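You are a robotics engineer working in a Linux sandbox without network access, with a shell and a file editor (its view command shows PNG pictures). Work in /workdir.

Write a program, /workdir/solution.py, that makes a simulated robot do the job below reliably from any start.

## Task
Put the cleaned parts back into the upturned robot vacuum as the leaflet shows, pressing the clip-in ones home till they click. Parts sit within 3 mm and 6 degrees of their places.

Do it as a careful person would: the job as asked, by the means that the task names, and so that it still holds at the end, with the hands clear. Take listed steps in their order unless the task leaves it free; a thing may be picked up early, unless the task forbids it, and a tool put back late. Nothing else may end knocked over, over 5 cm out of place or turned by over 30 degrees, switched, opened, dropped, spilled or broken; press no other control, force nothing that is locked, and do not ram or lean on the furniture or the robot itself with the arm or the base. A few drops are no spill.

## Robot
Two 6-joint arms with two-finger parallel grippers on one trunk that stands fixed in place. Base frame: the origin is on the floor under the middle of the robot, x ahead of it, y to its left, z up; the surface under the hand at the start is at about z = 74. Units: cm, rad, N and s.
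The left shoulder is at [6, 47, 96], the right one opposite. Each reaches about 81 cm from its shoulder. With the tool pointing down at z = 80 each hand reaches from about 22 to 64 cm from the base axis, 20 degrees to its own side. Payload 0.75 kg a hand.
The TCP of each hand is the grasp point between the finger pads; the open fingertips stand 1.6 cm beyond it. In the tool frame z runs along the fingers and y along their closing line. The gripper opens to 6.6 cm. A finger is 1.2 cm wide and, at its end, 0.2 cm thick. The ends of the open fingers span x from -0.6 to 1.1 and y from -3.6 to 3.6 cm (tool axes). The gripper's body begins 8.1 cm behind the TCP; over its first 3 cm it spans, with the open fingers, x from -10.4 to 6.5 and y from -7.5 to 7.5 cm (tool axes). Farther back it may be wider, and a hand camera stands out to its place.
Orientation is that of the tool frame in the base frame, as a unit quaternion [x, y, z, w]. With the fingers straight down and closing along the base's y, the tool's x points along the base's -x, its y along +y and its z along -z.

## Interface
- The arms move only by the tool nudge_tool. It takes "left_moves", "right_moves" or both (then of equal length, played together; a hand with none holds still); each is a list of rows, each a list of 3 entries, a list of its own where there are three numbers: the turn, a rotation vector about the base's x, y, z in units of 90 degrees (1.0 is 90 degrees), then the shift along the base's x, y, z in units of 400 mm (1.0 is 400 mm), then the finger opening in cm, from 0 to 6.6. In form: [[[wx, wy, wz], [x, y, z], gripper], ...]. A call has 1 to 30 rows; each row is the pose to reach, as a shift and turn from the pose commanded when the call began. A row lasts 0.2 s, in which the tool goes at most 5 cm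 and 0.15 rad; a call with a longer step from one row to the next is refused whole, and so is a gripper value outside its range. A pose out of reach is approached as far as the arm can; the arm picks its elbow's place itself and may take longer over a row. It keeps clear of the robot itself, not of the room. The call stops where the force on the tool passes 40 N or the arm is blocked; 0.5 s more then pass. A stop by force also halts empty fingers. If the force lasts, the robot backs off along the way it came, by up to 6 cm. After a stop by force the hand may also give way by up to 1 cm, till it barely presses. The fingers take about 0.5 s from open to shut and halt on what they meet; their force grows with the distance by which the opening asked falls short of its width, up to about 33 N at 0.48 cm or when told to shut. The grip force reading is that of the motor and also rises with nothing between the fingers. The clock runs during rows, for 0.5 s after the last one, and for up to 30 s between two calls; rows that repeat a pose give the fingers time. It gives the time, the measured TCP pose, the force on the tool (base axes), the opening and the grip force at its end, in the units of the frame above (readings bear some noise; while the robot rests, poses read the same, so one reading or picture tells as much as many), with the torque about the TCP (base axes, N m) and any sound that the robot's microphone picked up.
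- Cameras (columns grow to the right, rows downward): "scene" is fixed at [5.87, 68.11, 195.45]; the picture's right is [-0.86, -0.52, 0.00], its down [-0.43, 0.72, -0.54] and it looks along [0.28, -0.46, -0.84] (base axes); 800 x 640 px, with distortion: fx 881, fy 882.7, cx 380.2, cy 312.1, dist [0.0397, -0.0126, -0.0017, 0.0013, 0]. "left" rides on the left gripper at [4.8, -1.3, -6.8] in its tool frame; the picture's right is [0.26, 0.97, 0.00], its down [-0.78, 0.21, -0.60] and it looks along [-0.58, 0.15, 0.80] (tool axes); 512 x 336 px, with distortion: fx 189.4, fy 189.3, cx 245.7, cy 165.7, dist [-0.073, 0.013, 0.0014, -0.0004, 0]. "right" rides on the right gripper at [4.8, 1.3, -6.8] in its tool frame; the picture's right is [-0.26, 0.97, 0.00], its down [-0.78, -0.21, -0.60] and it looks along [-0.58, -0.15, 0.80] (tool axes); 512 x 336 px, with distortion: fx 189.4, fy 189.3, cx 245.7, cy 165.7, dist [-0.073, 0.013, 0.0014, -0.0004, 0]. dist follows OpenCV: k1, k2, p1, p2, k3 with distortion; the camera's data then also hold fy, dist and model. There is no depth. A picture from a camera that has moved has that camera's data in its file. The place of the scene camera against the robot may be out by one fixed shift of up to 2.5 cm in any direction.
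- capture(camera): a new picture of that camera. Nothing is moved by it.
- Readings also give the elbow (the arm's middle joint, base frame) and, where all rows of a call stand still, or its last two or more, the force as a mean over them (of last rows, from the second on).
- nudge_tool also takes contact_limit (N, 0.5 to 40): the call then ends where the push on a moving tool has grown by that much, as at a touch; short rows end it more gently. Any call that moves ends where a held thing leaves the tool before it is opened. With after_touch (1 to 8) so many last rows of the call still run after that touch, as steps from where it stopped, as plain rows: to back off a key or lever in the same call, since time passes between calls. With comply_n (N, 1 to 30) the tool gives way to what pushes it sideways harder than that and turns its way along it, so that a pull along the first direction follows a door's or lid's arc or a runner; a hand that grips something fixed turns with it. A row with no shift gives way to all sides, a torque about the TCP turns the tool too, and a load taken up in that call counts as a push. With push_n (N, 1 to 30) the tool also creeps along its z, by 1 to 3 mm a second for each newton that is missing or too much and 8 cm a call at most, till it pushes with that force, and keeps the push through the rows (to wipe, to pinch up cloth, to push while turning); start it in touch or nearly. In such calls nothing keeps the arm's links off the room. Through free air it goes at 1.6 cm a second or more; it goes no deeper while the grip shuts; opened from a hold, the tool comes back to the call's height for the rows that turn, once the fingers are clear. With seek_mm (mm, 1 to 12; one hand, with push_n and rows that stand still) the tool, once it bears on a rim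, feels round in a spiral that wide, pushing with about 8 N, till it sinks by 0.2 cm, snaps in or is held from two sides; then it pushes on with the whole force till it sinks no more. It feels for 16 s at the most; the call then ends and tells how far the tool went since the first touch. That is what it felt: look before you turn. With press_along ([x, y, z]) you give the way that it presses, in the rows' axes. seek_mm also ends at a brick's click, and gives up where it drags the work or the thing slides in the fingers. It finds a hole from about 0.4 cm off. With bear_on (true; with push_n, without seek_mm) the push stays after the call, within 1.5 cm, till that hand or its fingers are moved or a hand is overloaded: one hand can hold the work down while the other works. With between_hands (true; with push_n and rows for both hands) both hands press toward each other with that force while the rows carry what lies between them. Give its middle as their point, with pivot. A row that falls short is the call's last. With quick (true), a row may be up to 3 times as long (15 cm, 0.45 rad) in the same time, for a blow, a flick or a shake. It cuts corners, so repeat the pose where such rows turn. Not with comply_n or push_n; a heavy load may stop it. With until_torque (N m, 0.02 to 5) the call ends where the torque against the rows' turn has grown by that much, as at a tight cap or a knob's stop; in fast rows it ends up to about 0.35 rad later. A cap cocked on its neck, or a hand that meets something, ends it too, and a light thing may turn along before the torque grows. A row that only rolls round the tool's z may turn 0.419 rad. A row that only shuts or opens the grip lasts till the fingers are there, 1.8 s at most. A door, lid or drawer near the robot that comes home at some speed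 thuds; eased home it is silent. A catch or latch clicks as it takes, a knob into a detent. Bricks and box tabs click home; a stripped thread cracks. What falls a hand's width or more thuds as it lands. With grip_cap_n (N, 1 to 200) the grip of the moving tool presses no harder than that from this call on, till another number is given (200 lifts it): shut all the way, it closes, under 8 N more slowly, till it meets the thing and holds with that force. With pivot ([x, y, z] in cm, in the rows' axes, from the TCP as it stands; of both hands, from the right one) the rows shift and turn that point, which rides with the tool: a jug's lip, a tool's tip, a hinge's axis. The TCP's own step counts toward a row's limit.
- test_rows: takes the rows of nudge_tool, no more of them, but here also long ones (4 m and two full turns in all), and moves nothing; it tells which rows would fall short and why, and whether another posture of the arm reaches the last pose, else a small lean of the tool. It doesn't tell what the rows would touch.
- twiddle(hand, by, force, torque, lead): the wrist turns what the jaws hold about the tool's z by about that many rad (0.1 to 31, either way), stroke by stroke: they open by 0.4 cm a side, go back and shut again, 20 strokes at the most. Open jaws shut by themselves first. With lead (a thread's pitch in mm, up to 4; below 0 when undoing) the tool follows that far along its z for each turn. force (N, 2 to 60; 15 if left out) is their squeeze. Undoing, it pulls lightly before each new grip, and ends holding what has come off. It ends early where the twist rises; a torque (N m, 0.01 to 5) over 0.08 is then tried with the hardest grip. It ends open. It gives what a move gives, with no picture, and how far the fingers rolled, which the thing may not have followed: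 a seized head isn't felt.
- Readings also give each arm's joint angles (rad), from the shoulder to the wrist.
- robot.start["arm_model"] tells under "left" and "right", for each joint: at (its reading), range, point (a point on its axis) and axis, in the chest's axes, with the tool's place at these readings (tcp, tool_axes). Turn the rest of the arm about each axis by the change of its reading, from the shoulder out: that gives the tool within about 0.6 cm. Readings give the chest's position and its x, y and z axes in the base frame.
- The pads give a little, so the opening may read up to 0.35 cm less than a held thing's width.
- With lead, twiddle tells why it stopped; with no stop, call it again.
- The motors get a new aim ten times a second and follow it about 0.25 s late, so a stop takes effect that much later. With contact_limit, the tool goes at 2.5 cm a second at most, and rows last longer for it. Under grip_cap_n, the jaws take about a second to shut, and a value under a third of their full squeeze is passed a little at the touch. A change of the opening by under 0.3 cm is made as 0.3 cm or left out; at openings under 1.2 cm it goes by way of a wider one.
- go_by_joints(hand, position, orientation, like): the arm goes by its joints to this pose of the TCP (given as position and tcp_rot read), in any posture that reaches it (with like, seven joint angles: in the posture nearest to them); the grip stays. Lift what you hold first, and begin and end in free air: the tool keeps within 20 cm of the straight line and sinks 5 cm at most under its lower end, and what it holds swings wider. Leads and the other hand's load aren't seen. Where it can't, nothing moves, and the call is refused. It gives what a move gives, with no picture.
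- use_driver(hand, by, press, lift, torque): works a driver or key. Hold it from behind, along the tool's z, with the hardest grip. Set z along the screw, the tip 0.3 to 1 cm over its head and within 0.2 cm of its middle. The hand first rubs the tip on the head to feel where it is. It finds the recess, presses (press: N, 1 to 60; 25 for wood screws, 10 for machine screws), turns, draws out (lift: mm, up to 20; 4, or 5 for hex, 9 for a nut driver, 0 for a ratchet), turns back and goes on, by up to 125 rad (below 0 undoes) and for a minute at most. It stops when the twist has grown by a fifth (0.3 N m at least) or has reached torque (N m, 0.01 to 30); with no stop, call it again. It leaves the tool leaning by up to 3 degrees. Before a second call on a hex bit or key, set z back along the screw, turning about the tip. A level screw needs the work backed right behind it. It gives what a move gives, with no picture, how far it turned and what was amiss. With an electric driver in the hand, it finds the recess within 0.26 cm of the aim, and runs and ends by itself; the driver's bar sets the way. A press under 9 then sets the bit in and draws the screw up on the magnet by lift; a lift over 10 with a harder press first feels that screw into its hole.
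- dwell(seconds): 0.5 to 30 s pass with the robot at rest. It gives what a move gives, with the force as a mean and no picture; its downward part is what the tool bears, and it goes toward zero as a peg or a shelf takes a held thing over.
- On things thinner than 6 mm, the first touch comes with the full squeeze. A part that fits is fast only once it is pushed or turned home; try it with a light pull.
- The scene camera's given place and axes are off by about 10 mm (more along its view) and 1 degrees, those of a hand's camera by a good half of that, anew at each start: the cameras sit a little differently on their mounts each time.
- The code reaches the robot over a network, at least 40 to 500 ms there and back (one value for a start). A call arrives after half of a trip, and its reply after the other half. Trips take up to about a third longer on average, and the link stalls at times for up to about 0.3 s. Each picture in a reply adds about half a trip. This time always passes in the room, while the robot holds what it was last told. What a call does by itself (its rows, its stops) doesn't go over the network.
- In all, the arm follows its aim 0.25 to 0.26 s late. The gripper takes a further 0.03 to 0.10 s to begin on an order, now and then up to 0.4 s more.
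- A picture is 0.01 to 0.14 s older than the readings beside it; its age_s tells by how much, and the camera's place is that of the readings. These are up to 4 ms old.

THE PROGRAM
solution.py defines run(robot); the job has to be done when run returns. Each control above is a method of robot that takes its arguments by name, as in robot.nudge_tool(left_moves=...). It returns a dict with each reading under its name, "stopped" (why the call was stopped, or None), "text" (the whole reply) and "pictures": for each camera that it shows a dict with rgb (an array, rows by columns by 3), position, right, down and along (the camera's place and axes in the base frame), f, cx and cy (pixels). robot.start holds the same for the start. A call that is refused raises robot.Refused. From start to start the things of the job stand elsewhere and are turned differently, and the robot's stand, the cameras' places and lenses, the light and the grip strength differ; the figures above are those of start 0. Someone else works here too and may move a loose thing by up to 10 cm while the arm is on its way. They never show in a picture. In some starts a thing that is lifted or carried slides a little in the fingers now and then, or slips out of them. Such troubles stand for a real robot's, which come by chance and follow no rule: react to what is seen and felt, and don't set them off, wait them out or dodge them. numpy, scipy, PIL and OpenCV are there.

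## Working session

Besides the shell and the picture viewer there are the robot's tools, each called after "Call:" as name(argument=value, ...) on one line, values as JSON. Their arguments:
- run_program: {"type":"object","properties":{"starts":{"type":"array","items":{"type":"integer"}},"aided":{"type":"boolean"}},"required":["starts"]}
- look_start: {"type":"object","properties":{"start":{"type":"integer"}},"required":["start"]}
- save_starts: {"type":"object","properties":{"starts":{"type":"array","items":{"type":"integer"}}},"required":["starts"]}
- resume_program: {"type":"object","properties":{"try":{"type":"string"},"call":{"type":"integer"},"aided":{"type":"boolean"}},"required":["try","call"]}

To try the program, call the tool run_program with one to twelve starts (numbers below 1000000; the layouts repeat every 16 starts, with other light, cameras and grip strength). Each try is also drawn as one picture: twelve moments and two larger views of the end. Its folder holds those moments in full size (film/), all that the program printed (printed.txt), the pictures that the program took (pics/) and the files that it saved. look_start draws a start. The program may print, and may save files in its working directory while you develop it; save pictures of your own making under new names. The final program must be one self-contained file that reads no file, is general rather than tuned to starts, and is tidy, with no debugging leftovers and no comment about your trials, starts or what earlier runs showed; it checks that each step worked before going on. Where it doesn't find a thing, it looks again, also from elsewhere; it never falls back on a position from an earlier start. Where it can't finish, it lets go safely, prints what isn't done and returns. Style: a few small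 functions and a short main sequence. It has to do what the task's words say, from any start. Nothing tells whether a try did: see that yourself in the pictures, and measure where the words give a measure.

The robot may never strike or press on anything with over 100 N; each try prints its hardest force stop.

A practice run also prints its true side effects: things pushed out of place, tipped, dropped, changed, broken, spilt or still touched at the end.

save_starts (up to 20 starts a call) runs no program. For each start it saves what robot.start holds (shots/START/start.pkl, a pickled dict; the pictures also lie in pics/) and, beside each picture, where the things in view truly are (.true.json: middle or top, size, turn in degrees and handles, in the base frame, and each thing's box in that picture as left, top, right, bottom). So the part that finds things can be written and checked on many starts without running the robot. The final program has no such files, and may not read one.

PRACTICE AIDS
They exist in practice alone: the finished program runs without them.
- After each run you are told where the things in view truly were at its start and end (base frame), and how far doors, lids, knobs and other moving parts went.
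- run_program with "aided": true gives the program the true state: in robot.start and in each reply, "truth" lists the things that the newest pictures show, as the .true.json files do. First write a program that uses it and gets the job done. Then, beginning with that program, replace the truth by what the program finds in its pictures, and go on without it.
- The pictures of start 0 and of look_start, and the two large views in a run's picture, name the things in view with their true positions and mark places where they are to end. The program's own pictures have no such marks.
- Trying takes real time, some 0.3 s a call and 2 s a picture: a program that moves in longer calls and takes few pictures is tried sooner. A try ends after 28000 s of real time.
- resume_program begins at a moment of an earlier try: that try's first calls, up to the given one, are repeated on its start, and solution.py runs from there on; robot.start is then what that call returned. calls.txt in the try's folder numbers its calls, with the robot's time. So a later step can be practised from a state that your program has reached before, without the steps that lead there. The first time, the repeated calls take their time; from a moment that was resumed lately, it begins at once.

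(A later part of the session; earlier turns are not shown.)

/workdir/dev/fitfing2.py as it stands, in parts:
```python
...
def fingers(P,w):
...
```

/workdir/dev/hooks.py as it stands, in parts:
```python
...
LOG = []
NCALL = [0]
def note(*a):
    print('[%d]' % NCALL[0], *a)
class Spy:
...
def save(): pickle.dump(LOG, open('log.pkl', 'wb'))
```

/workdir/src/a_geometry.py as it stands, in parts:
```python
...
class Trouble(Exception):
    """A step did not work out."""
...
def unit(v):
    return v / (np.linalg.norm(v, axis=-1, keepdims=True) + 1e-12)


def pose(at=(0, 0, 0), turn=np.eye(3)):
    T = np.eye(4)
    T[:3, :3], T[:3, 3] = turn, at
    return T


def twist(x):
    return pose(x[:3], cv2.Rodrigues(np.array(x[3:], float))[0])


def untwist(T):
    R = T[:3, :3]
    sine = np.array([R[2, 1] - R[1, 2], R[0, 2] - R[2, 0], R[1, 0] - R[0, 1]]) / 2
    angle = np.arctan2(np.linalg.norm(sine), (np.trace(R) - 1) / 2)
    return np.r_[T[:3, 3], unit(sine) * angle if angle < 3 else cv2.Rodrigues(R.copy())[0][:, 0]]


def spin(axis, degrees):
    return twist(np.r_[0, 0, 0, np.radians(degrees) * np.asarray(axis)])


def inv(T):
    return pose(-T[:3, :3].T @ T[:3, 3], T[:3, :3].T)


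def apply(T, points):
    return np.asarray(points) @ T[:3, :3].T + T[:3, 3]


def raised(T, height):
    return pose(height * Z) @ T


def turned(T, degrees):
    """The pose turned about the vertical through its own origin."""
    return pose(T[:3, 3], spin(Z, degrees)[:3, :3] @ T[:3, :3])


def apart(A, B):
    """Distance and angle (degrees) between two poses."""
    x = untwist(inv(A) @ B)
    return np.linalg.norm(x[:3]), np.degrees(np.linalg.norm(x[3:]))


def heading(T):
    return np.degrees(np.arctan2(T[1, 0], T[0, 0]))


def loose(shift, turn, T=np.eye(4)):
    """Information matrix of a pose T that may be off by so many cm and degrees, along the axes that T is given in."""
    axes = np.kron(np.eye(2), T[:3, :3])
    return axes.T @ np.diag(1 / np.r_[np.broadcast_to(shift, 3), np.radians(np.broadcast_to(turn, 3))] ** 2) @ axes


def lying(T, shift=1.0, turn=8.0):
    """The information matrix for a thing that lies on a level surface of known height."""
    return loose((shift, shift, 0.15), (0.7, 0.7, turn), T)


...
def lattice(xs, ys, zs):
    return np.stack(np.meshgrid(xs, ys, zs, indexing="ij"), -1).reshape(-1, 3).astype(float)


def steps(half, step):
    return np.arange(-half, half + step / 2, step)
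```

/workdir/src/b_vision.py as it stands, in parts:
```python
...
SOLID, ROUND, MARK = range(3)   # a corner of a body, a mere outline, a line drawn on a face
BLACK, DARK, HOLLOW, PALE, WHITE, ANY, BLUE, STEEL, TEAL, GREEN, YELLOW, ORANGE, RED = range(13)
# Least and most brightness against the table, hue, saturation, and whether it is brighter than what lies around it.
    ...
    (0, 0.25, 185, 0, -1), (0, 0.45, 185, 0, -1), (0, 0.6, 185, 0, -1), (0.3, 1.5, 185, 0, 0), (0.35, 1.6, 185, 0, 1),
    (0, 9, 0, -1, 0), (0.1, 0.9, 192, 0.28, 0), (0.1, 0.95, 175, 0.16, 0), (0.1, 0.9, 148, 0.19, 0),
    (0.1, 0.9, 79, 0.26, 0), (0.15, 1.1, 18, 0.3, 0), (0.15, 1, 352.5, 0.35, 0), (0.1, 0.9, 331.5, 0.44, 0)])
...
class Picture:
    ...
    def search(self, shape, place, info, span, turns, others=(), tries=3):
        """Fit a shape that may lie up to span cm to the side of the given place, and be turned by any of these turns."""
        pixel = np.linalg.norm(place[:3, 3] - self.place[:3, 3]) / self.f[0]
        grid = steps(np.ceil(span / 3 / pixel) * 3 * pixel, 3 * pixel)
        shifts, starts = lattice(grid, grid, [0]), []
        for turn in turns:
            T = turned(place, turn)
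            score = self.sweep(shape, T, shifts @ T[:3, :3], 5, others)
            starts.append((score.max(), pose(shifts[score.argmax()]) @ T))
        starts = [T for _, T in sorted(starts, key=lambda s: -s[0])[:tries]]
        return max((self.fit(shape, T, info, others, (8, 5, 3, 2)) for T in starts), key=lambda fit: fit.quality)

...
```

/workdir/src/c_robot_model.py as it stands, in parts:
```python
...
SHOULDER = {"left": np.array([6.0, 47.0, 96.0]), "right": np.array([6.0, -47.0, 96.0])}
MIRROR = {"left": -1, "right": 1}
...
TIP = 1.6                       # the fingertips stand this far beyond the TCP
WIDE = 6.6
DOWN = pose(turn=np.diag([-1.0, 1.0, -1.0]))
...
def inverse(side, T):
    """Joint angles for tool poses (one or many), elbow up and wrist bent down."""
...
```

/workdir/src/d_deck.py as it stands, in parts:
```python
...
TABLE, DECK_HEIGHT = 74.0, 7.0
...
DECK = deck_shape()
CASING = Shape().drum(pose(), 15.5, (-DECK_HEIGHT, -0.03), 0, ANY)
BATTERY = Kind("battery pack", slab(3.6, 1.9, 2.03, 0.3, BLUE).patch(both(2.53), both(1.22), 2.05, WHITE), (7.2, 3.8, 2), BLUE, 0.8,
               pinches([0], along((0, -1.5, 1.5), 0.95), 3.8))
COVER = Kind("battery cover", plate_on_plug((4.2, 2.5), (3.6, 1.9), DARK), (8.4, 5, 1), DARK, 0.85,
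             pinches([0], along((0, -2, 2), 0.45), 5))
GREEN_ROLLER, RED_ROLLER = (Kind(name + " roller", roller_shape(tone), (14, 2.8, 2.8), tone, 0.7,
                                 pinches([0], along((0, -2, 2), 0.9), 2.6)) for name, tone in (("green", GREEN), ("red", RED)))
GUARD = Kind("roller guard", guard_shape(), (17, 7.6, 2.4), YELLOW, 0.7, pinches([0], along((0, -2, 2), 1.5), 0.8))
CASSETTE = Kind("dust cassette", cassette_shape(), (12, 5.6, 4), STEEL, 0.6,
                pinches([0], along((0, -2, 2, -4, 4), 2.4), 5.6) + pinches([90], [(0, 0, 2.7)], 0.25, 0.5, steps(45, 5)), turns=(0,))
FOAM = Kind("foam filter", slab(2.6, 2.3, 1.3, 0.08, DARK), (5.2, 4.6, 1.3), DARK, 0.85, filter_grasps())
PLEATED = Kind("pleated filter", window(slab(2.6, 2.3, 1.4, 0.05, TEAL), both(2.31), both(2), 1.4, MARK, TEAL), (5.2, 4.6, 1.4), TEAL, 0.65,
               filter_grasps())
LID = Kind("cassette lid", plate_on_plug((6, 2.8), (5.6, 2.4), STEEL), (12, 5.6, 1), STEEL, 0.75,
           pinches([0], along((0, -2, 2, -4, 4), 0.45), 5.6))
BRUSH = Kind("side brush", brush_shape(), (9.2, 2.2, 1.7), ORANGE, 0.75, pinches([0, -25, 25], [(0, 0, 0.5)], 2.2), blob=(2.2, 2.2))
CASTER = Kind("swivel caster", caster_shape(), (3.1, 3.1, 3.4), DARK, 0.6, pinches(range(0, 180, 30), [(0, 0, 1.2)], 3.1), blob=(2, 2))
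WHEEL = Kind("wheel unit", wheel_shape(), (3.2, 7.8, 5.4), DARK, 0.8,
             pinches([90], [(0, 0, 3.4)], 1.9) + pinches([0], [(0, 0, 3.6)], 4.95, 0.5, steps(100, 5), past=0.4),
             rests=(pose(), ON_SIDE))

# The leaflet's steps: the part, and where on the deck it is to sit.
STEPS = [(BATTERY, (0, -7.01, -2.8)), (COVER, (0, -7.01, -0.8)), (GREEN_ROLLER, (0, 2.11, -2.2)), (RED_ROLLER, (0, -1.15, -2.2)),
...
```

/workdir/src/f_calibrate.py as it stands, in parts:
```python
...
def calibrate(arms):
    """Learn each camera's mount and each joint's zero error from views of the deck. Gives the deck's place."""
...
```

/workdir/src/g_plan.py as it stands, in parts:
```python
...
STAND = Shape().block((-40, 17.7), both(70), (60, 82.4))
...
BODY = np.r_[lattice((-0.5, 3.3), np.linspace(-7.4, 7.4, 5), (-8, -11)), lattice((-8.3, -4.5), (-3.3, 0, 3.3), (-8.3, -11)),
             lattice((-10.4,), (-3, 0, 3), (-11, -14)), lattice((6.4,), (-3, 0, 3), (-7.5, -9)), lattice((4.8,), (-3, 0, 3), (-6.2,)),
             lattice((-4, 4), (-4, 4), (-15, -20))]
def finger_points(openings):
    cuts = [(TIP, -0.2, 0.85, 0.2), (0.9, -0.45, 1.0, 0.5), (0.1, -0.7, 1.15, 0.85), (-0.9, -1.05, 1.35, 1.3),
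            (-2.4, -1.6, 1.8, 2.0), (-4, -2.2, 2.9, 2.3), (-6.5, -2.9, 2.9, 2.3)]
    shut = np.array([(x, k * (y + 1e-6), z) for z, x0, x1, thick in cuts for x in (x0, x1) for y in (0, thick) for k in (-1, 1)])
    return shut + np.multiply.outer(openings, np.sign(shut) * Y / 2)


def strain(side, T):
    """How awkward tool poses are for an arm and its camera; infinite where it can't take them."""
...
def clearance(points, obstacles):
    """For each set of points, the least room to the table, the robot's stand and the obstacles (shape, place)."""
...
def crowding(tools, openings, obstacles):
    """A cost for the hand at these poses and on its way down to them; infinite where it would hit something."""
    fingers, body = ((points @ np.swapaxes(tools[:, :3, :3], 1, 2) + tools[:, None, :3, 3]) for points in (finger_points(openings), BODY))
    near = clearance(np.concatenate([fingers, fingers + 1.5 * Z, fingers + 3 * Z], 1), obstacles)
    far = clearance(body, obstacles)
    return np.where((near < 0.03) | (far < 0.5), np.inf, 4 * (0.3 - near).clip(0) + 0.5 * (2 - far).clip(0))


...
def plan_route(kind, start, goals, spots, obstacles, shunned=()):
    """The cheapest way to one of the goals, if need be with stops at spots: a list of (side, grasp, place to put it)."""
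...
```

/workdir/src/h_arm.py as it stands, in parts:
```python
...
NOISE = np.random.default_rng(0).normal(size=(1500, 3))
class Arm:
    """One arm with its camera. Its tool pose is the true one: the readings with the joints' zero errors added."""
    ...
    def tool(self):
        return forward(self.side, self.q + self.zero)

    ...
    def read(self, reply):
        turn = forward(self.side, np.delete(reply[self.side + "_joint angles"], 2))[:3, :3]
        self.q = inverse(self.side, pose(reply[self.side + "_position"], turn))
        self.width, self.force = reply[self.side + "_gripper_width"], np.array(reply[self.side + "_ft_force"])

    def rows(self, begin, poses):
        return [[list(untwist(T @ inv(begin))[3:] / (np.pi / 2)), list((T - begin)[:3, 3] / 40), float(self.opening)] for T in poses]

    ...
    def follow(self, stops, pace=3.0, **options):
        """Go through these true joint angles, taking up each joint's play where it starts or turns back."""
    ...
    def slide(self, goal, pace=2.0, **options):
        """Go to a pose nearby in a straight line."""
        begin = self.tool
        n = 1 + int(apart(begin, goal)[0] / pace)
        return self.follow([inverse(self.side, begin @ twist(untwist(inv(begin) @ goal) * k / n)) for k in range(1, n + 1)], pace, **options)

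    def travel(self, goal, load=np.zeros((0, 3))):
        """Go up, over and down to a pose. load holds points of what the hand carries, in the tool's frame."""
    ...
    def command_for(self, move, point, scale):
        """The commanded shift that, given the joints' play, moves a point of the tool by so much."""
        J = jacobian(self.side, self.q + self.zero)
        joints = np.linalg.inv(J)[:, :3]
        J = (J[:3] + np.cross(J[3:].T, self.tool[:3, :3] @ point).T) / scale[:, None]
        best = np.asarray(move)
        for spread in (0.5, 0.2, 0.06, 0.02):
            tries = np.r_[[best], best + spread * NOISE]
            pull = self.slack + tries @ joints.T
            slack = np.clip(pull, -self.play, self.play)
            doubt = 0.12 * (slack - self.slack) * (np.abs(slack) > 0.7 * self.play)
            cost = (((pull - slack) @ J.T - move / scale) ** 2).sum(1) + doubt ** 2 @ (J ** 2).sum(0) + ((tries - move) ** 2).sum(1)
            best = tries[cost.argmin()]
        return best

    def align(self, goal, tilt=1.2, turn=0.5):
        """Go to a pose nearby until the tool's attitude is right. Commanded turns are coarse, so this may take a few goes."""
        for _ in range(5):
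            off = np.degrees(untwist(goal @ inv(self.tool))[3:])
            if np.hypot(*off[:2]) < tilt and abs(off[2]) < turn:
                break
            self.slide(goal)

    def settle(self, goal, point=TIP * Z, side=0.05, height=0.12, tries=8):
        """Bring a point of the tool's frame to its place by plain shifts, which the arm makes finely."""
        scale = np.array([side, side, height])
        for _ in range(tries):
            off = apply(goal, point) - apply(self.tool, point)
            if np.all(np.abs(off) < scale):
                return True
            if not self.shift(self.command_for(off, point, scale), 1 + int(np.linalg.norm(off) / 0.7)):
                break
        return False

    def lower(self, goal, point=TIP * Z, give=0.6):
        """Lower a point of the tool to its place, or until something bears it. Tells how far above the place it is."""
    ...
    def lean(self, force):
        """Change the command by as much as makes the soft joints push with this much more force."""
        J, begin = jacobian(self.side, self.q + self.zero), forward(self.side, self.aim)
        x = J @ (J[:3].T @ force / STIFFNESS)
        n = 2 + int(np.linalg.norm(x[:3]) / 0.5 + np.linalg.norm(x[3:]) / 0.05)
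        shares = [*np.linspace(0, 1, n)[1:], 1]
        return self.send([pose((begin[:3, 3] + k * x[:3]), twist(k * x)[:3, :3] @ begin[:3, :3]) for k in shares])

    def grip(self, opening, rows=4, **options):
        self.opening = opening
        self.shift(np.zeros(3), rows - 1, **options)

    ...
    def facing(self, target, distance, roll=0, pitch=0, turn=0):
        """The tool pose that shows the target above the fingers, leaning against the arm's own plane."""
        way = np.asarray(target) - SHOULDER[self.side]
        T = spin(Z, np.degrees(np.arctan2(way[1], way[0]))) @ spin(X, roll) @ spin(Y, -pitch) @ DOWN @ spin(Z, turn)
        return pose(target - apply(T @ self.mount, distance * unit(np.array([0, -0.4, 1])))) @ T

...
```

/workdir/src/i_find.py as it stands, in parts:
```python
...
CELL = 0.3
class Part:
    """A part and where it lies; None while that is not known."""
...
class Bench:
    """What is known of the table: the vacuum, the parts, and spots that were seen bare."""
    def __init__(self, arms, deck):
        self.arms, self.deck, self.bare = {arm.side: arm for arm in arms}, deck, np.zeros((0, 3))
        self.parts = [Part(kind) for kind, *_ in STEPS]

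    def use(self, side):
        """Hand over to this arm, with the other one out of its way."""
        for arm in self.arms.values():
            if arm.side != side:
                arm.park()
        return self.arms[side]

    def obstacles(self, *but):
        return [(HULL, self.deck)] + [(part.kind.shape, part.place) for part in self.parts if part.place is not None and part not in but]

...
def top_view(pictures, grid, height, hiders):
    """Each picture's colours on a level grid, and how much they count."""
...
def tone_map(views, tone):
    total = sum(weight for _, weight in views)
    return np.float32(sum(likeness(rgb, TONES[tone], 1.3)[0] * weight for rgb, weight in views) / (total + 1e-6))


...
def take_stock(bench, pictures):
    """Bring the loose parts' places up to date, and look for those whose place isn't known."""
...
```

View /workdir/pics/a.png

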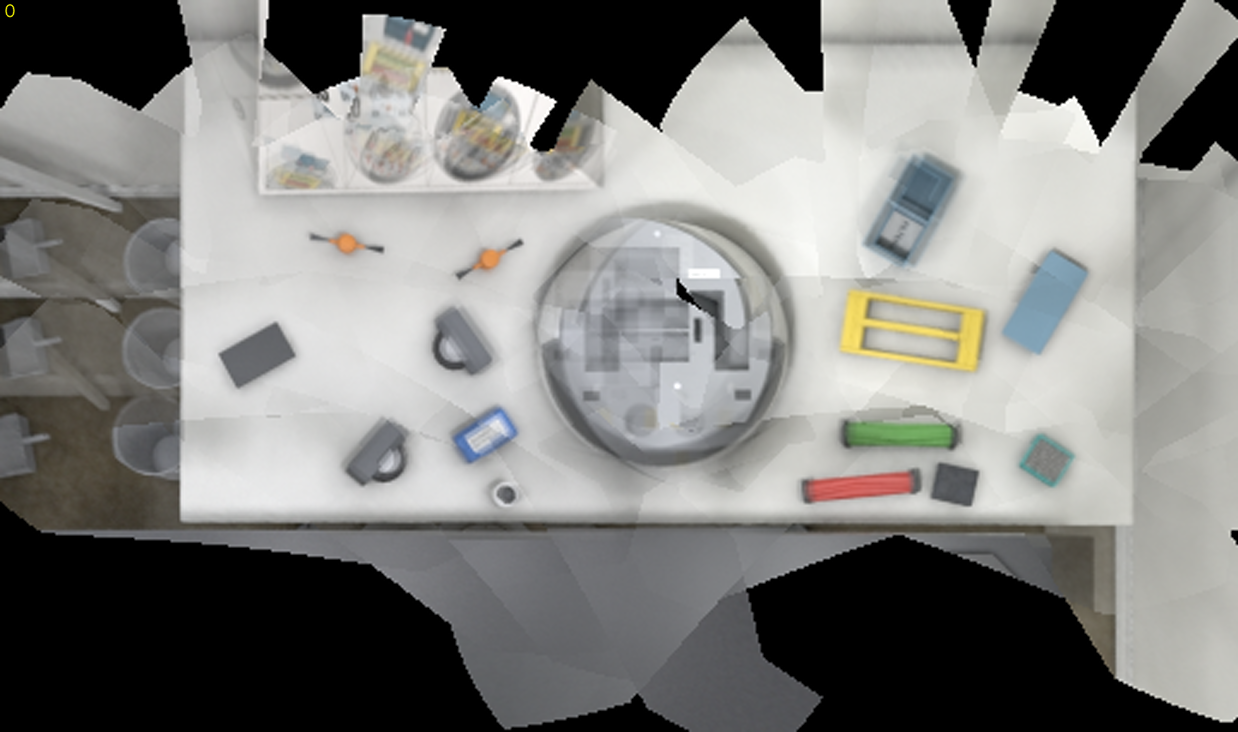

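```bash
cd /workdir; python3 - <<'E'
p='/workdir/src/a_geometry.py'; s=open(p).read()
s=s.replace('''def turned(T, degrees):
    """The pose turned about the vertical through its own origin."""
    return pose(T[:3, 3], spin(Z, degrees)[:3, :3] @ T[:3, :3])
''','''def turned(T, degrees, pivot=np.zeros(3)):
    """The pose turned about the vertical through a point of its own."""
    return pose(apply(T, pivot)) @ spin(Z, degrees) @ pose(-apply(T, pivot)) @ T
''')
open(p,'w').write(s)
p='/workdir/src/b_vision.py'; s=open(p).read()
s=s.replace("T = turned(place, turn)\n","T = turned(place, turn, (shape.rows[:, :3].min(0) + shape.rows[:, :3].max(0)) / 2)\n")
open(p,'w').write(s)

p='/workdir/src/h_arm.py'; s=open(p).read()
a=s.index('    def align('); b=s.index('    def settle(')
s=s[:a]+'''    def approach(self, goal, point=TIP * Z, side=0.05, turn=0.4):
        """Come down to a pose on a slant, so that no joint has to turn back at the end.

        Commanded turns are coarse, so it may take a few goes till the attitude is right."""
        back = Z + 0.3 * unit(np.cross(Z, goal[:3, 3] - SHOULDER[self.side]))
        for _ in range(4):
            self.follow([inverse(self.side, pose(k * back) @ goal) + 0.0 for k in (1.9, 1.3, 0.7)], 1.0)
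            off = np.degrees(untwist(goal @ inv(self.tool))[3:])
            if np.hypot(*off[:2]) < 1.2 and abs(off[2]) < turn:
                break
        self.settle(pose(0.25 * back) @ goal, point, 0.15, 0.2, 1)
        return self.settle(goal, point, side)

'''.replace(" + 0.0 for"," for")+s[b:]
s=s.replace('''        J = (J[:3] + np.cross(J[3:].T, self.tool[:3, :3] @ point).T) / scale[:, None]
        best = np.asarray(move)
''','''        J[:3] += np.cross(J[3:].T, self.tool[:3, :3] @ point).T
        scale, best = np.r_[scale, np.radians([1.5, 1.5, 0.6])], np.asarray(move)
        J, wanted = J / scale[:, None], np.r_[move, 0, 0, 0] / scale
''').replace("@ J.T - move / scale) ** 2)","@ J.T - wanted) ** 2)").replace("side=0.05, height=0.12, tries=8","side=0.05, height=0.13, tries=7")
open(p,'w').write(s)

p='/workdir/src/d_deck.py'; s=open(p).read()
a=s.index('# The leaflet')
s=s[:a]+'''

class Step:
    """One of the leaflet's steps: the part, and where its underside is to sit on the deck (or in another part).

    It meets the rim of its bay so far above that seat, and is let go so far above it. It is pressed home at a point of its top."""

    def __init__(self, kind, seat, rim, release, press=None, within=None):
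        self.kind, self.seat, self.rim, self.release, self.press, self.within = kind, pose(seat), rim, release, press, within


STEPS = [Step(BATTERY, (0, -7.01, -2.8), 2.8, 2.05, (0, 0, 2)),
         Step(COVER, (0, -7.01, -0.8), 0.8, 0.48, (0, 0, 1)),
         Step(GREEN_ROLLER, (0, 2.11, -2.2), 2.2, 1.45, (0, 0, 2.7)),
         Step(RED_ROLLER, (0, -1.15, -2.2), 2.2, 1.45, (0, 0, 2.7)),
         Step(GUARD, (0, 0.48, -0.8), 0.8, 0.1, (0, 0, 2.4)),
         Step(CASSETTE, (0, 9.28, -3.5), 3.5, 1.3, (0, 0, 4)),
         Step(FOAM, (2.93, 0, 0.25), 3.75, 3.33, within=CASSETTE),
         Step(PLEATED, (2.93, 0, 1.55), 2.45, 2.03, within=CASSETTE),
         Step(LID, (0, 0, 3.2), 0.8, 0.48, (0, 0, 1), within=CASSETTE),
         Step(CASTER, (0, -12.4, -1.5), 1.5, 0.45, (0, 0, 3.4)),
         *(Step(WHEEL, (x, 0.48, -3), 3, 0.3, (0, 0, 5.4)) for x in (11.3, -11.3)),
         *(Step(BRUSH, (x, -9.69, 0), 0.88, 0.1, (0, 0, 1.65)) for x in (9.02, -9.02))]
'''
open(p,'w').write(s)
p='/workdir/src/i_find.py'; s=open(p).read()
s=s.replace("[Part(kind) for kind, *_ in STEPS]","[Part(step.kind) for step in STEPS]")
s=s.replace('''    def obstacles(self, *but):''','''    def seat(self, step):
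        holder = [part.place for part in self.parts if part.kind is step.within]
        return (holder[0] if holder else self.deck) @ step.seat

    def obstacles(self, *but):''')
s+='''

def photograph(bench, side, targets, distance=30):
    """Pictures of these places on the table, from high above."""
    arm, pictures = bench.use(side), []
    arm.opening = WIDE
    for target in targets:
        choices = [arm.facing((*target[:2], TABLE), distance, 0, pitch) for pitch in (0, 10, 20, 30, 40)]
        choices = [T for T in choices if strain(side, T) < 6 and STAND.room(apply(T, np.r_[BODY, finger_points(WIDE)])).min() > 2]
        if choices:
            arm.travel(choices[0])
            pictures.append(arm.look())
    return pictures


def survey(bench, distance=30):
    """Look over the whole table on both sides of the vacuum."""
    pictures = []
    for side in SHOULDER:
        around = [(x, y) for k, y in enumerate((52, 36, 21)) for x in (-15, 2, 19)[::1 - 2 * (k % 2)]] + [(-19, 5)]
        pictures += photograph(bench, side, np.array(around) * [1, -MIRROR[side]] + bench.deck[:2, 3], distance)
    grid, _ = take_stock(bench, pictures)
    white = np.uint8(tone_map(list(top_view(pictures, grid, 0, [(CASING, bench.deck, 0.0)])), TOP) > 0.6)
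    room = CELL * cv2.distanceTransform(np.pad(white, 1), cv2.DIST_L2, 5)[1:-1, 1:-1]
    spots = np.dstack([grid, room])[::13, ::13].reshape(-1, 4)
    bench.bare = spots[(spots[:, 3] > 3) & (spots[:, 0] < bench.deck[0, 3] + 13)]


def look_for(bench, side, around):
    """Find the parts that are not where they were: close by first, then all over the table."""
    pictures = []
    for more in ([(0, 0)], [(6, 8), (6, -8), (-7, 0)]):
        pictures += photograph(bench, side, np.array(more) + around[:2], 26)
        if pictures:
            take_stock(bench, pictures)
        if all(part.place is not None for part in bench.parts):
            return
    survey(bench, 27)
'''
open(p,'w').write(s)
p='/workdir/src/b_vision.py'; s=open(p).read()
s=s.replace("BLACK, DARK, HOLLOW, PALE, WHITE, ANY, BLUE, STEEL, TEAL, GREEN, YELLOW, ORANGE, RED = range(13)","BLACK, DARK, HOLLOW, PALE, WHITE, TOP, ANY, BLUE, STEEL, TEAL, GREEN, YELLOW, ORANGE, RED = range(14)")
s=s.replace("    (0, 9, 0, -1, 0), (0.1, 0.9, 192","    (0.6, 1.6, 185, 0, 1), (0, 9, 0, -1, 0), (0.1, 0.9, 192")
open(p,'w').write(s)
E
cat > src/j_handle.py <<'E'


# ---------------------------------------------------------------- handling a part

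class Load:
    """A part in a hand: its pose in the tool's frame."""

    def __init__(self, arm, part, grasp):
        self.arm, self.part, self.grasp, self.held = arm, part, grasp, inv(arm.tool) @ part.place
        part.place = None

    @property
    def place(self):
        return self.arm.tool @ self.held

    @property
    def points(self):
        return apply(self.held, lattice(*[(-0.5, 0.5)] * 2, (0, 1)) * self.part.kind.size)

    def tool_for(self, place):
        return place @ inv(self.held)

    def check(self, picture=None):
        """See that the part is still held, and how it lies in the fingers."""
        kind, picture = self.part.kind, picture or self.arm.look()
        if self.arm.width < max(0.5 * self.grasp.width, self.grasp.width - 1.2) - 0.1:
            raise Trouble(f"the {kind.name} is not in the fingers")
        play, fits = loose((0.3, 0.15, 0.3), (2, 6, 2), self.held), []
        for slip in [np.zeros(6)] + [np.r_[x, 0, z, 0, a, 0] for a in (0, -0.15, 0.15, -0.35, 0.35) for x in (0, -0.6, 0.6) for z in (0, 0.6)]:
            start = self.arm.tool @ twist(slip) @ self.held
            fits.append(picture.fit(kind.shape, start, play, (), (12, 7, 4, 2, 2)))
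            if fits[-1].quality > 0.8 * kind.usual:
                break
        fit = max(fits, key=lambda fit: fit.quality)
        if fit.quality > 0.45 * kind.usual:
            self.held = inv(self.arm.tool) @ fit.place
        return fit


def find_again(bench, picture, part):
    """Refit a part in a close picture. False if it isn't about where it was."""
    kind, hiders = part.kind, bench.hiders(picture, part)
    fit = picture.search(kind.shape, part.place, lying(part.place), 0.9, range(0, 180, 10) if kind is CASTER else (-5, 0, 5), hiders)
    if fit.quality > 0.55 * kind.usual:
        part.place = fit.place
    return fit.quality > 0.55 * kind.usual


def find_deck_again(bench, picture, load=None):
    """Refit the vacuum, which may slide on the table."""
    hiders = bench.hiders(picture)[1:] + ([(load.part.kind.shape, load.place, 0.1)] if load else [])
    level = pose((*bench.deck[:2, 3], TABLE + DECK_HEIGHT)) @ spin(Z, heading(bench.deck))
    fit = picture.fit(DECK, level, loose((0.3, 0.3, 0.1), (0.3, 0.3, 1)), hiders, (8, 5, 3, 2))
    if fit.quality < 0.6:
        fit = max(fit, picture.search(DECK, level, lying(level), 3, steps(9, 3), hiders), key=lambda fit: fit.quality)
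    if fit.quality > 0.45 and fit.amount > 30:
        for part in bench.parts:
            if part.seated:
                part.place = fit.place @ inv(bench.deck) @ part.place
        bench.deck = fit.place
    return fit


def pick(bench, side, part, grasp):
    """Take a part off the table. None if it no longer lies as the grasp was planned for."""
    arm, planned = bench.use(side), part.place
    arm.opening = WIDE
    arm.travel(raised(planned @ grasp.tool, 3.5 + part.kind.size[2] / 2))
    if not find_again(bench, arm.look(), part):
        part.place = None
        look_for(bench, side, planned[:3, 3])
        return None
    if apart(planned, part.place)[0] > 1.2 or apart(planned, part.place)[1] > 8:
        return None
    goal, arm.opening = part.place @ grasp.tool, grasp.opening
    arm.slide(raised(goal, 2.5))
    arm.settle(raised(goal, 1.7), side=0.2, height=0.4, tries=2)
    arm.slide(raised(goal, 0.35), 1.0)
    arm.settle(raised(goal, 0.25), side=0.12, height=0.25, tries=3)
    if arm.lower(goal) > 0.3:
        arm.slide(raised(goal, 5))
        raise Trouble(f"the fingers met something above the {part.kind.name}")
    arm.grip(0, 6)
    load = Load(arm, part, grasp)
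    arm.slide(raised(arm.tool, 3))
    load.check()
    return load


def let_go(load):
    """Open the fingers and lift them off. The part stays where it is."""
    arm = load.arm
    load.part.place = load.place
    arm.grip(load.grasp.release, 4)
    arm.slide(raised(arm.tool, 2), 1.0)
    arm.opening = WIDE
    arm.slide(raised(arm.tool, 3.5))


def put_down(bench, load, place):
    arm = load.arm
    arm.travel(raised(load.tool_for(place), 2.5), load.points)
    load.check()
    arm.slide(raised(load.tool_for(place), 0.6), 1.0)
    arm.lower(raised(load.tool_for(place), -0.15), load.held[:3, 3], 0.3)
    let_go(load)
    load.part.place = place


def insert(bench, load, step, turn):
    """Lower the part into its bay. If it lands on the rim, lift it, look and aim anew."""
    arm, kind = load.arm, step.kind

    def tool_at(height, aside=np.zeros(3)):
        return load.tool_for(pose(height * Z + aside) @ bench.seat(step) @ spin(Z, turn))

    def look():
        picture = arm.look()
        load.check(picture)
        find_deck_again(bench, picture, load)

    arm.travel(tool_at(step.rim + 2.2), load.points)
    look()
    for attempt in range(8):
        aside = 0.025 * min(attempt, 4) * NOISE[attempt] * [1, 1, 0]
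        arm.approach(tool_at(step.rim + 0.3, aside), load.held[:3, 3], 0.08, 3 / max(kind.size) + 0.1)
        look()
        arm.settle(tool_at(step.rim + 0.2, aside), load.held[:3, 3], 0.04)
        above = arm.lower(tool_at(step.release, aside), load.held[:3, 3])
        if above < max(0.15, step.rim - step.release - 0.6):
            return let_go(load)
        arm.slide(raised(arm.tool, 1.5), 1.0)
        look()
    raise Trouble(f"the {kind.name} does not go into its place")


def touch_poses(bench, point, part):
    """The arm and the pose with which shut fingers best press down on a point."""
    choices, obstacles = [], bench.obstacles(part)[int(point[2] < bench.deck[2, 3]):]
    tip = lattice((-0.16, 0.82), (-0.19, 0.19), [TIP])
    for side in SHOULDER:
        way = point - SHOULDER[side]
        for pitch, turn in [(pitch, turn) for pitch in np.arange(0, 50, 3) for turn in (0, 90, -90)]:
            T = spin(Z, np.degrees(np.arctan2(way[1], way[0]))) @ spin(Y, -pitch) @ DOWN @ spin(Z, turn)
            corners = apply(T, tip)
            T = pose(point - corners[corners[:, 2] < corners[:, 2].min() + 0.1].mean(0)) @ T
            choices.append((strain(side, T) + (pitch / 25) ** 2 + crowding(raised(T, 0.3)[None], [0], obstacles)[0], side, T))
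    cost, side, T = min(choices, key=lambda choice: choice[0])
    if not np.isfinite(cost):
        raise Trouble(f"no hand reaches the {part.kind.name} to press it")
    return side, T


def press(bench, part, point):
    """Press on a point with shut fingers, harder and harder, till a click is heard."""
    side, goal = touch_poses(bench, point, part)
    arm, tip = bench.use(side), apply(inv(goal), point)
    arm.opening, clicks, force = 0, arm.clicks, 0
    arm.travel(raised(goal, 2.5))
    arm.approach(raised(goal, 0.6), tip, 0.1, 3)
    arm.lower(raised(goal, -1.0), tip, 0.4)
    while arm.clicks == clicks and force < 32 and np.linalg.norm(arm.force) < 31:
        if not arm.lean(-4 * Z):
            force = 0
            break
        force += 4
    arm.lean(force * Z)
    arm.slide(raised(arm.tool, 2), 1.0)
    arm.opening = WIDE
    arm.slide(raised(goal, 6))
    return arm.clicks > clicks
E
cat > src/k_main.py <<'E'


# ---------------------------------------------------------------- the job

def resting_spots(bench, part):
    """Places where a part can be put down to be taken another way or by the other hand."""
    kind, obstacles = part.kind, bench.obstacles(part)
    room = np.hypot(*kind.size[:2]) / 2 + 1
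    spots = bench.bare[bench.bare[:, 3] > room, :3]
    spots = spots[clearance(spots[:, None] + 9 * Z, []) > 0]
    spots = spots[np.min([shape.room(apply(inv(place), spots + 0.6 * Z)) for shape, place in obstacles], axis=0) > room + 0.5]
    places = [pose(spot) @ spin(Z, turn) @ rest for spot in spots for turn in range(0, 360, 30) for rest in kind.rests]
    if kind is WHEEL:
        places += [bench.deck @ pose((x, -6.4, 0)) @ spin(Z, turn) for x in (-8.3, 8.3) for turn in (90, 270)]
    return places


def choose_route(bench, step, part, shunned):
    goals = [raised(bench.seat(step) @ spin(Z, turn), step.release) for turn in step.kind.turns]
    obstacles = bench.obstacles(part)
    route = plan_route(step.kind, part.place, goals, [], obstacles, shunned)
    route = route or plan_route(step.kind, part.place, goals, resting_spots(bench, part), obstacles, shunned)
    if not route:
        raise Trouble(f"no way was found to bring the {step.kind.name} to its place")
    side, grasp, place = route[0]
    return side, grasp, place, next((turn for turn, goal in zip(step.kind.turns, goals) if goal is place), None)


def inspect(bench, arm, step, part):
    """Look at a part that was put in. Gives its pose against its seat."""
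    picture = arm.look()
    guess, part.place = part.place, None
    hiders = [(step.kind.shape, guess, 0.1)]
    part.place = guess
    find_deck_again(bench, picture)
    seat = min((bench.seat(step) @ spin(Z, turn) for turn in (0, 180)), key=lambda T: apart(T, guess)[1])
    hiders = bench.hiders(picture, part)
    fits = [picture.fit(step.kind.shape, raised(seat, height), loose((0.2, 0.2, 0.4), (4, 4, 2)), hiders, (8, 5, 3, 2))
            for height in np.linspace(0, step.rim, 4)]
    fit = max(fits, key=lambda fit: fit.quality)
    part.place = fit.place
    return inv(seat) @ fit.place, fit.quality / step.kind.usual


def do_step(bench, step):
    part, shunned = next(part for part in bench.parts if part.kind is step.kind and not part.seated), []
    for _ in range(8):
        if part.place is None:
            raise Trouble(f"the {step.kind.name} was not found")
        side, grasp, place, turn = choose_route(bench, step, part, shunned)
        load = pick(bench, side, part, grasp)
        if load is None:
            continue
        if turn is None:
            put_down(bench, load, place)
            continue
        insert(bench, load, step, turn)
        inspect(bench, load.arm, step, part)
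        part.seated = True
        if step.press:
            press(bench, part, apply(part.place, step.press))
            inspect(bench, next(arm for arm in bench.arms.values() if not arm.parked), step, part)
        return
    raise Trouble(f"the {step.kind.name} could not be brought to its place")
E
cat > dev/trace.py <<'E'


# ======== dev tracing
import traceback
def fmt(T): x=untwist(T); return '%s %s'%(x[:3].round(2),np.degrees(x[3:]).round(1))
STATE={}
def truth_of(kind,near):
    for l in LOG[::-1]:
        c=[t for t in l['r'].get('truth',[]) if t['name'].split()[-1]==kind.name.split()[-1] and (t['name'].split()[0]==kind.name.split()[0] or 'filter' not in t['name'])]
        v=[t for t in l['r'].get('truth',[]) if t['name']=='robot vacuum']
        if c and v:
            D=pose(v[0]['centre'][:2]+[81.])@spin(Z,v[0]['yaw']); t=min(c,key=lambda t:np.linalg.norm(np.array(t['centre'])-near))
            return 'TRUE deck xy %s foot %.1f yaw %.0f tilt %s vac %s %s'%(apply(inv(D),t['centre'])[:2].round(1),t['foot_top_z'][0]-81,(t['yaw']-v[0]['yaw']+180)%360-180,t['tilt'],v[0]['centre'][:2],v[0]['yaw'])
        if l['call']=='capture': return ''
def wrap(owner,name,after):
    f=globals()[name] if owner is None else getattr(owner,name)
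    def g(*a,**k):
        n=NCALL[0]; r=f(*a,**k); msg=after(r,*a,**k)
        if msg: note(name,'n%d'%(NCALL[0]-n),msg)
        return r
    if owner is None: globals()[name]=g
    else: setattr(owner,name,g)
def tiltof(T): return int(round(np.degrees(np.arccos(-T[2,2]))*(1 if T[2,0]>0 else -1)))
wrap(None,'choose_route',lambda r,b,step,part,sh:'%s %s w%.1f tilt %d/%d turn %s from %s to %s'%(step.kind.name,r[0],r[1].width,tiltof(part.place@r[1].tool),tiltof(r[2]@r[1].tool),r[3],part.place[:2,3].round(),r[2][:2,3].round()))
def _chk(r,load,picture=None):
    [l for l in LOG if l['call']=='capture'][-1].setdefault('fits',[]).append((load.part.kind.name,r.place))
    return 'q%.2f w%.2f f%.0f held %s'%(r.quality/load.part.kind.usual,load.arm.width,LOG[-2]['r'].get(load.arm.side+'_gripper_force',-1),fmt(load.held@load.grasp.tool))
wrap(Load,'check',_chk)
def _dk(r,b,p,load=None):
    [l for l in LOG if l['call']=='capture'][-1].setdefault('fits',[]).append(('deck',r.place)); old=STATE.get('deck',b.deck); STATE['deck']=b.deck
    return 'q%.2f a%.0f moved %s'%(r.quality,r.amount,fmt(inv(old)@b.deck))
wrap(None,'find_deck_again',_dk)
def _fa(r,b,p,part):
    [l for l in LOG if l['call']=='capture'][-1].setdefault('fits',[]).append((part.kind.name,part.place)); return None if r else 'NOT FOUND'
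wrap(None,'find_again',_fa)
wrap(Arm,'lower',lambda r,a,goal,point=TIP*Z,give=0:'above %.2f off %s rot %s F %s'%(r,(apply(a.tool,point)-apply(goal,point))[:2],np.degrees(untwist(a.tool@inv(goal))[3:]).round(1),a.force))
wrap(Arm,'approach',lambda r,a,goal,point=TIP*Z,*x:'%s rot %s'%(apply(a.tool,point)-apply(goal,point),np.degrees(untwist(a.tool@inv(goal))[3:]).round(1)))
wrap(Arm,'lean',lambda r,a,f:'%s tip %s F %s %s'%(f[2],apply(a.tool,TIP*Z),a.force,[(k,v) for k,v in LOG[-1]['r'].items() if 'sound' in k or 'hear' in k or 'click' in str(v)[:80]] or ''))
def _in(r,b,arm,step,part):
    [l for l in LOG if l['call']=='capture'][-1].setdefault('fits',[]).append((part.kind.name,part.place)); return '%s q%.2f %s'%(fmt(r[0]),r[1],truth_of(step.kind,part.middle))
wrap(None,'inspect',_in)
wrap(None,'press',lambda r,*a:'clicked' if r else 'NO CLICK')
wrap(None,'take_stock',lambda r,b,P:'missing %s'%[p.kind.name for p in b.parts if p.place is None])
_send2=Arm.send
def send2(self,poses,**o):
    ok=_send2(self,poses,**o); r=LOG[-1]['r']
    if not ok: note('STOP',r['stopped'],[(k,v) for k,v in r.items() if 'reach' in k])
    if 'click' in r['text']: note('SOUND',[x for x in r['text'].split('\n') if 'click' in x])
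    return ok
Arm.send=send2
E
cat > dev/exp5.py <<'E'
def run(robot):
    robot=Spy(robot); arms=[Arm(robot,s) for s in('left','right')]
    try:
        bench=Bench(arms,calibrate(arms)); note('deck',bench.deck[:3,3],heading(bench.deck)); pickle.dump((bench.deck,NCALL[0]),open('deck.pkl','wb'))
        survey(bench)
        for step in STEPS[:6]:
            do_step(bench,step)
    except Exception: traceback.print_exc(file=__import__('sys').stdout)
    finally: save()
E
cd dev; python3 det.py 010_start1 010_start3; cd ..; dev/build.sh dev/hooks.py dev/trace.py dev/exp5.py
```

```text
010_start1 8s
pack q1.09 d0.1 a-0 | cove q1.12 d0.1 a-0 | roll q1.11 d0.1 a-0 | roll q1.21 d0.1 a-0 | guar q1.18 d0.1 a-0 | cass q0.77 d0.3 a-2 | filt q1.01 d0.2 a-1 | filt q1.00 d0.1 a-1 | lid q0.97 d0.2 a-0 | cast q0.78 d0.2 a-71 | unit q1.07 d0.1 a-0 | unit q1.03 d0.2 a-1 | brus q1.06 d0.1 a-0 | brus q1.03 d0.3 a-1
   unused: [('cover', 0.58, [47.0, 39.0]), ('cover', 0.74, [37.0, -52.0]), ('cassette', 0.55, [68.0, -31.0]), ('filter', 0.62, [34.0, 39.0]), ('filter', 0.66, [31.0, 39.0]), ('lid', 0.71, [65.0, -32.0]), ('caster', 0.67, [67.0, 7.0]), ('caster', 0.61, [54.0, -20.0]), ('caster', 0.62, [48.0, 42.0]), ('unit', 0.65, [47.0, 39.0])]
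010_start3 8s
pack q1.08 d0.6 a-0 | cove q1.13 d0.6 a-0 | roll q1.19 d0.3 a-0 | roll q1.20 d0.3 a0 | guar q1.08 d0.4 a-1 | cass q0.65 d0.9 a0 | filt q1.03 d0.4 a-0 | filt q0.88 d0.2 a0 | lid q1.01 d0.7 a0 | cast q0.98 d0.5 a17 | unit q1.06 d0.5 a-0 | unit q1.03 d0.5 a-1 | brus q1.08 d0.6 a-0 | brus q1.03 d0.6 a-0
   unused: [('cover', 0.59, [24.0, -48.0]), ('filter', 0.61, [39.0, 40.0]), ('filter', 0.67, [41.0, 37.0]), ('caster', 0.58, [64.0, 1.0]), ('caster', 0.58, [30.0, 21.0]), ('unit', 0.66, [28.0, 23.0])]
1506 solution.py
```

Call:
run_program(starts=[1], aided=true)

```text
start 1: the program ran to its end; ended at 634 s after 396 calls; force stops 0; side effects: rv roller1 is still touched; rv guard is still touched; picture: runs/011_start1/film.png
truly, at the start (base frame, cm): robot vacuum middle [46.2, -8.4, 77.9], turned -89.0 degrees; battery pack middle [41.3, 14.5, 75.0], turned -124.0 degrees; brush roller middle [28.1, -36.5, 75.4], turned 105.0 degrees; brush roller middle [34.8, -33.7, 75.4], turned -86.0 degrees; foam filter middle [35.3, -52.6, 74.6], turned 18.0 degrees; pleated filter middle [47.0, -52.6, 74.7], turned -41.0 degrees; battery cover middle [32.7, 38.8, 74.5], turned 10.0 degrees; drive wheel unit middle [42.0, 25.1, 75.6], turned -141.0 degrees; drive wheel unit middle [47.6, 38.8, 75.6], turned -31.0 degrees; swivel caster middle [32.8, 27.9, 75.7], turned -37.0 degrees; side brush middle [56.2, 17.3, 74.8], turned 81.0 degrees; side brush middle [56.1, 36.4, 74.8], turned 50.0 degrees; roller guard middle [43.9, -35.9, 75.2], turned -101.0 degrees; dust cassette middle [62.6, -32.1, 76.0], turned -157.0 degrees; cassette lid middle [57.5, -51.2, 74.5], turned 109.0 degrees; leaflet middle [74.0, 22.0, 87.3], turned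 -90.0 degrees
truly, at the end (base frame, cm): robot vacuum middle [46.4, -8.3, 77.9], turned -89.0 degrees; brush roller middle [45.2, -8.4, 80.2], turned -89.0 degrees; brush roller middle [48.7, -7.2, 81.4], turned 90.0 degrees; foam filter middle [35.3, -52.6, 74.6], turned 18.0 degrees; pleated filter middle [47.0, -52.6, 74.7], turned -41.0 degrees; battery cover middle [39.4, -8.5, 80.9], turned 91.0 degrees; drive wheel unit middle [42.0, 25.1, 75.6], turned -141.0 degrees; drive wheel unit middle [47.6, 38.8, 75.6], turned -31.0 degrees; swivel caster middle [32.8, 27.9, 75.7], turned -37.0 degrees; side brush middle [56.2, 17.3, 74.8], turned 81.0 degrees; side brush middle [56.1, 36.4, 74.8], turned 50.0 degrees; roller guard middle [46.5, -8.2, 83.4], turned 92.0 degrees; dust cassette middle [62.6, -32.1, 76.0], turned -157.0 degrees; cassette lid middle [57.5, -51.2, 74.5], turned 109.0 degrees; leaflet middle [74.0, 22.0, 87.3], turned -90.0 degrees
5] F [7.1 3.6 5.2]
[335] find_deck_again n0 q0.74 a296 moved [-0.11  0.2   0.01] [ 0.2 -0.1  0.2]
[335] inspect n1 [0.11 0.06 0.23] [0.2 4.6 0. ] q1.06 TRUE deck xy [ 0.1 -1.1] foot -2.2 yaw 1 tilt 0 vac [46.4, -8.3] -89.0
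[343] approach n7 [-0.02  0.05  0.01] rot [-0.6  0.3  0.3]
[348] lower n5 above 0.86 off [0.12 0.14] rot [-0.4  0.   0.3] F [3.9 3.8 2.1]
[349] lean n1 -4.0 tip [45.68 -8.65 81.71] F [4.5 4.5 3.9] 
[350] lean n1 -4.0 tip [45.67 -8.67 81.71] F [-3.4 -2.1  5.8] 
[351] lean n1 -4.0 tip [45.66 -8.67 81.7 ] F [ 3.8  1.9 10.7] 
[352] lean n1 -4.0 tip [45.66 -8.67 81.7 ] F [ 6.9  5.1 15.5] 
[353] lean n1 -4.0 tip [45.66 -8.68 81.7 ] F [ 1.7  2.2 17.7] 
[354] lean n1 -4.0 tip [45.65 -8.69 81.69] F [-1.7 -1.7 18.3] 
[355] lean n1 -4.0 tip [45.66 -8.69 81.69] F [-4.  -2.7 23.6] 
[356] lean n1 -4.0 tip [45.66 -8.69 81.68] F [ 1.6  2.3 27.7] 
[357] lean n1 32.0 tip [45.62 -8.76 81.72] F [4.5 3.6 2.1] 
[359] press n24 NO CLICK
[360] find_deck_again n0 q0.68 a357 moved [-0.05 -0.01  0.01] [0.  0.2 0.1]
[360] inspect n1 [ 0.07 -0.05  0.03] [-1.  -0.4 -0.5] q0.97 TRUE deck xy [ 0.1 -1.2] foot -2.2 yaw 0 tilt 0 vac [46.4, -8.3] -89.0
[360] choose_route n0 roller guard right w0.8 tilt -5/-5 turn 0 from [ 44. -36.] to [47. -8.]
[367] lower n2 above -0.05 off [-0.01 -0.04] rot [ 0.  -0.5 -0.3] F [1.5 0.4 1.6]
[370] check n1 q1.22 w0.68 f33 held [-0.07  0.01 -0.1 ] [0.4 0.  0.1]
[373] check n0 q0.93 w0.68 f33 held [-0.01  0.03 -0.12] [ 1.  -1.   0.5]
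[373] find_deck_again n0 q0.64 a136 moved [-0.1  -0.06  0.04] [-0.1  0.1  0.4]
[382] approach n9 [-0.11  0.08 -0.66] rot [ 1.8 -3.1 -1.1]
[383] check n0 q0.82 w0.46 f33 held [ 0.43  0.11 -1.5 ] [ 4.  -5.8 -0.1]
[383] find_deck_again n0 q0.44 a90 moved [0. 0. 0.] [0. 0. 0.]
[394] lower n4 above 0.67 off [-0.02  0.11] rot [ 5.6 -4.9 -0.6] F [-0.6 -2.4 14.5]
Traceback (most recent call last):
  File "solution.py", line 1504, in run
    do_step(bench,step)
    ~~~~~~~^^^^^^^^^^^^
  File "solution.py", line 1410, in do_step
    insert(bench, load, step, turn)
    ~~~~~~^^^^^^^^^^^^^^^^^^^^^^^^^
  File "solution.py", line 1315, in insert
    look()
    ~~~~^^
  File "solution.py", line 1301, in look
    load.check(picture)
    ~~~~~~~~~~^^^^^^^^^
  File "solution.py", line 1465, in g
    n=NCALL[0]; r=f(*a,**k); msg=after(r,*a,**k)
                  ~^^^^^^^^
  File "solution.py", line 1209, in check
    raise Trouble(f"the {kind.name} is not in the fingers")
<run_path>.Trouble: the roller guard is not in the fingers
```

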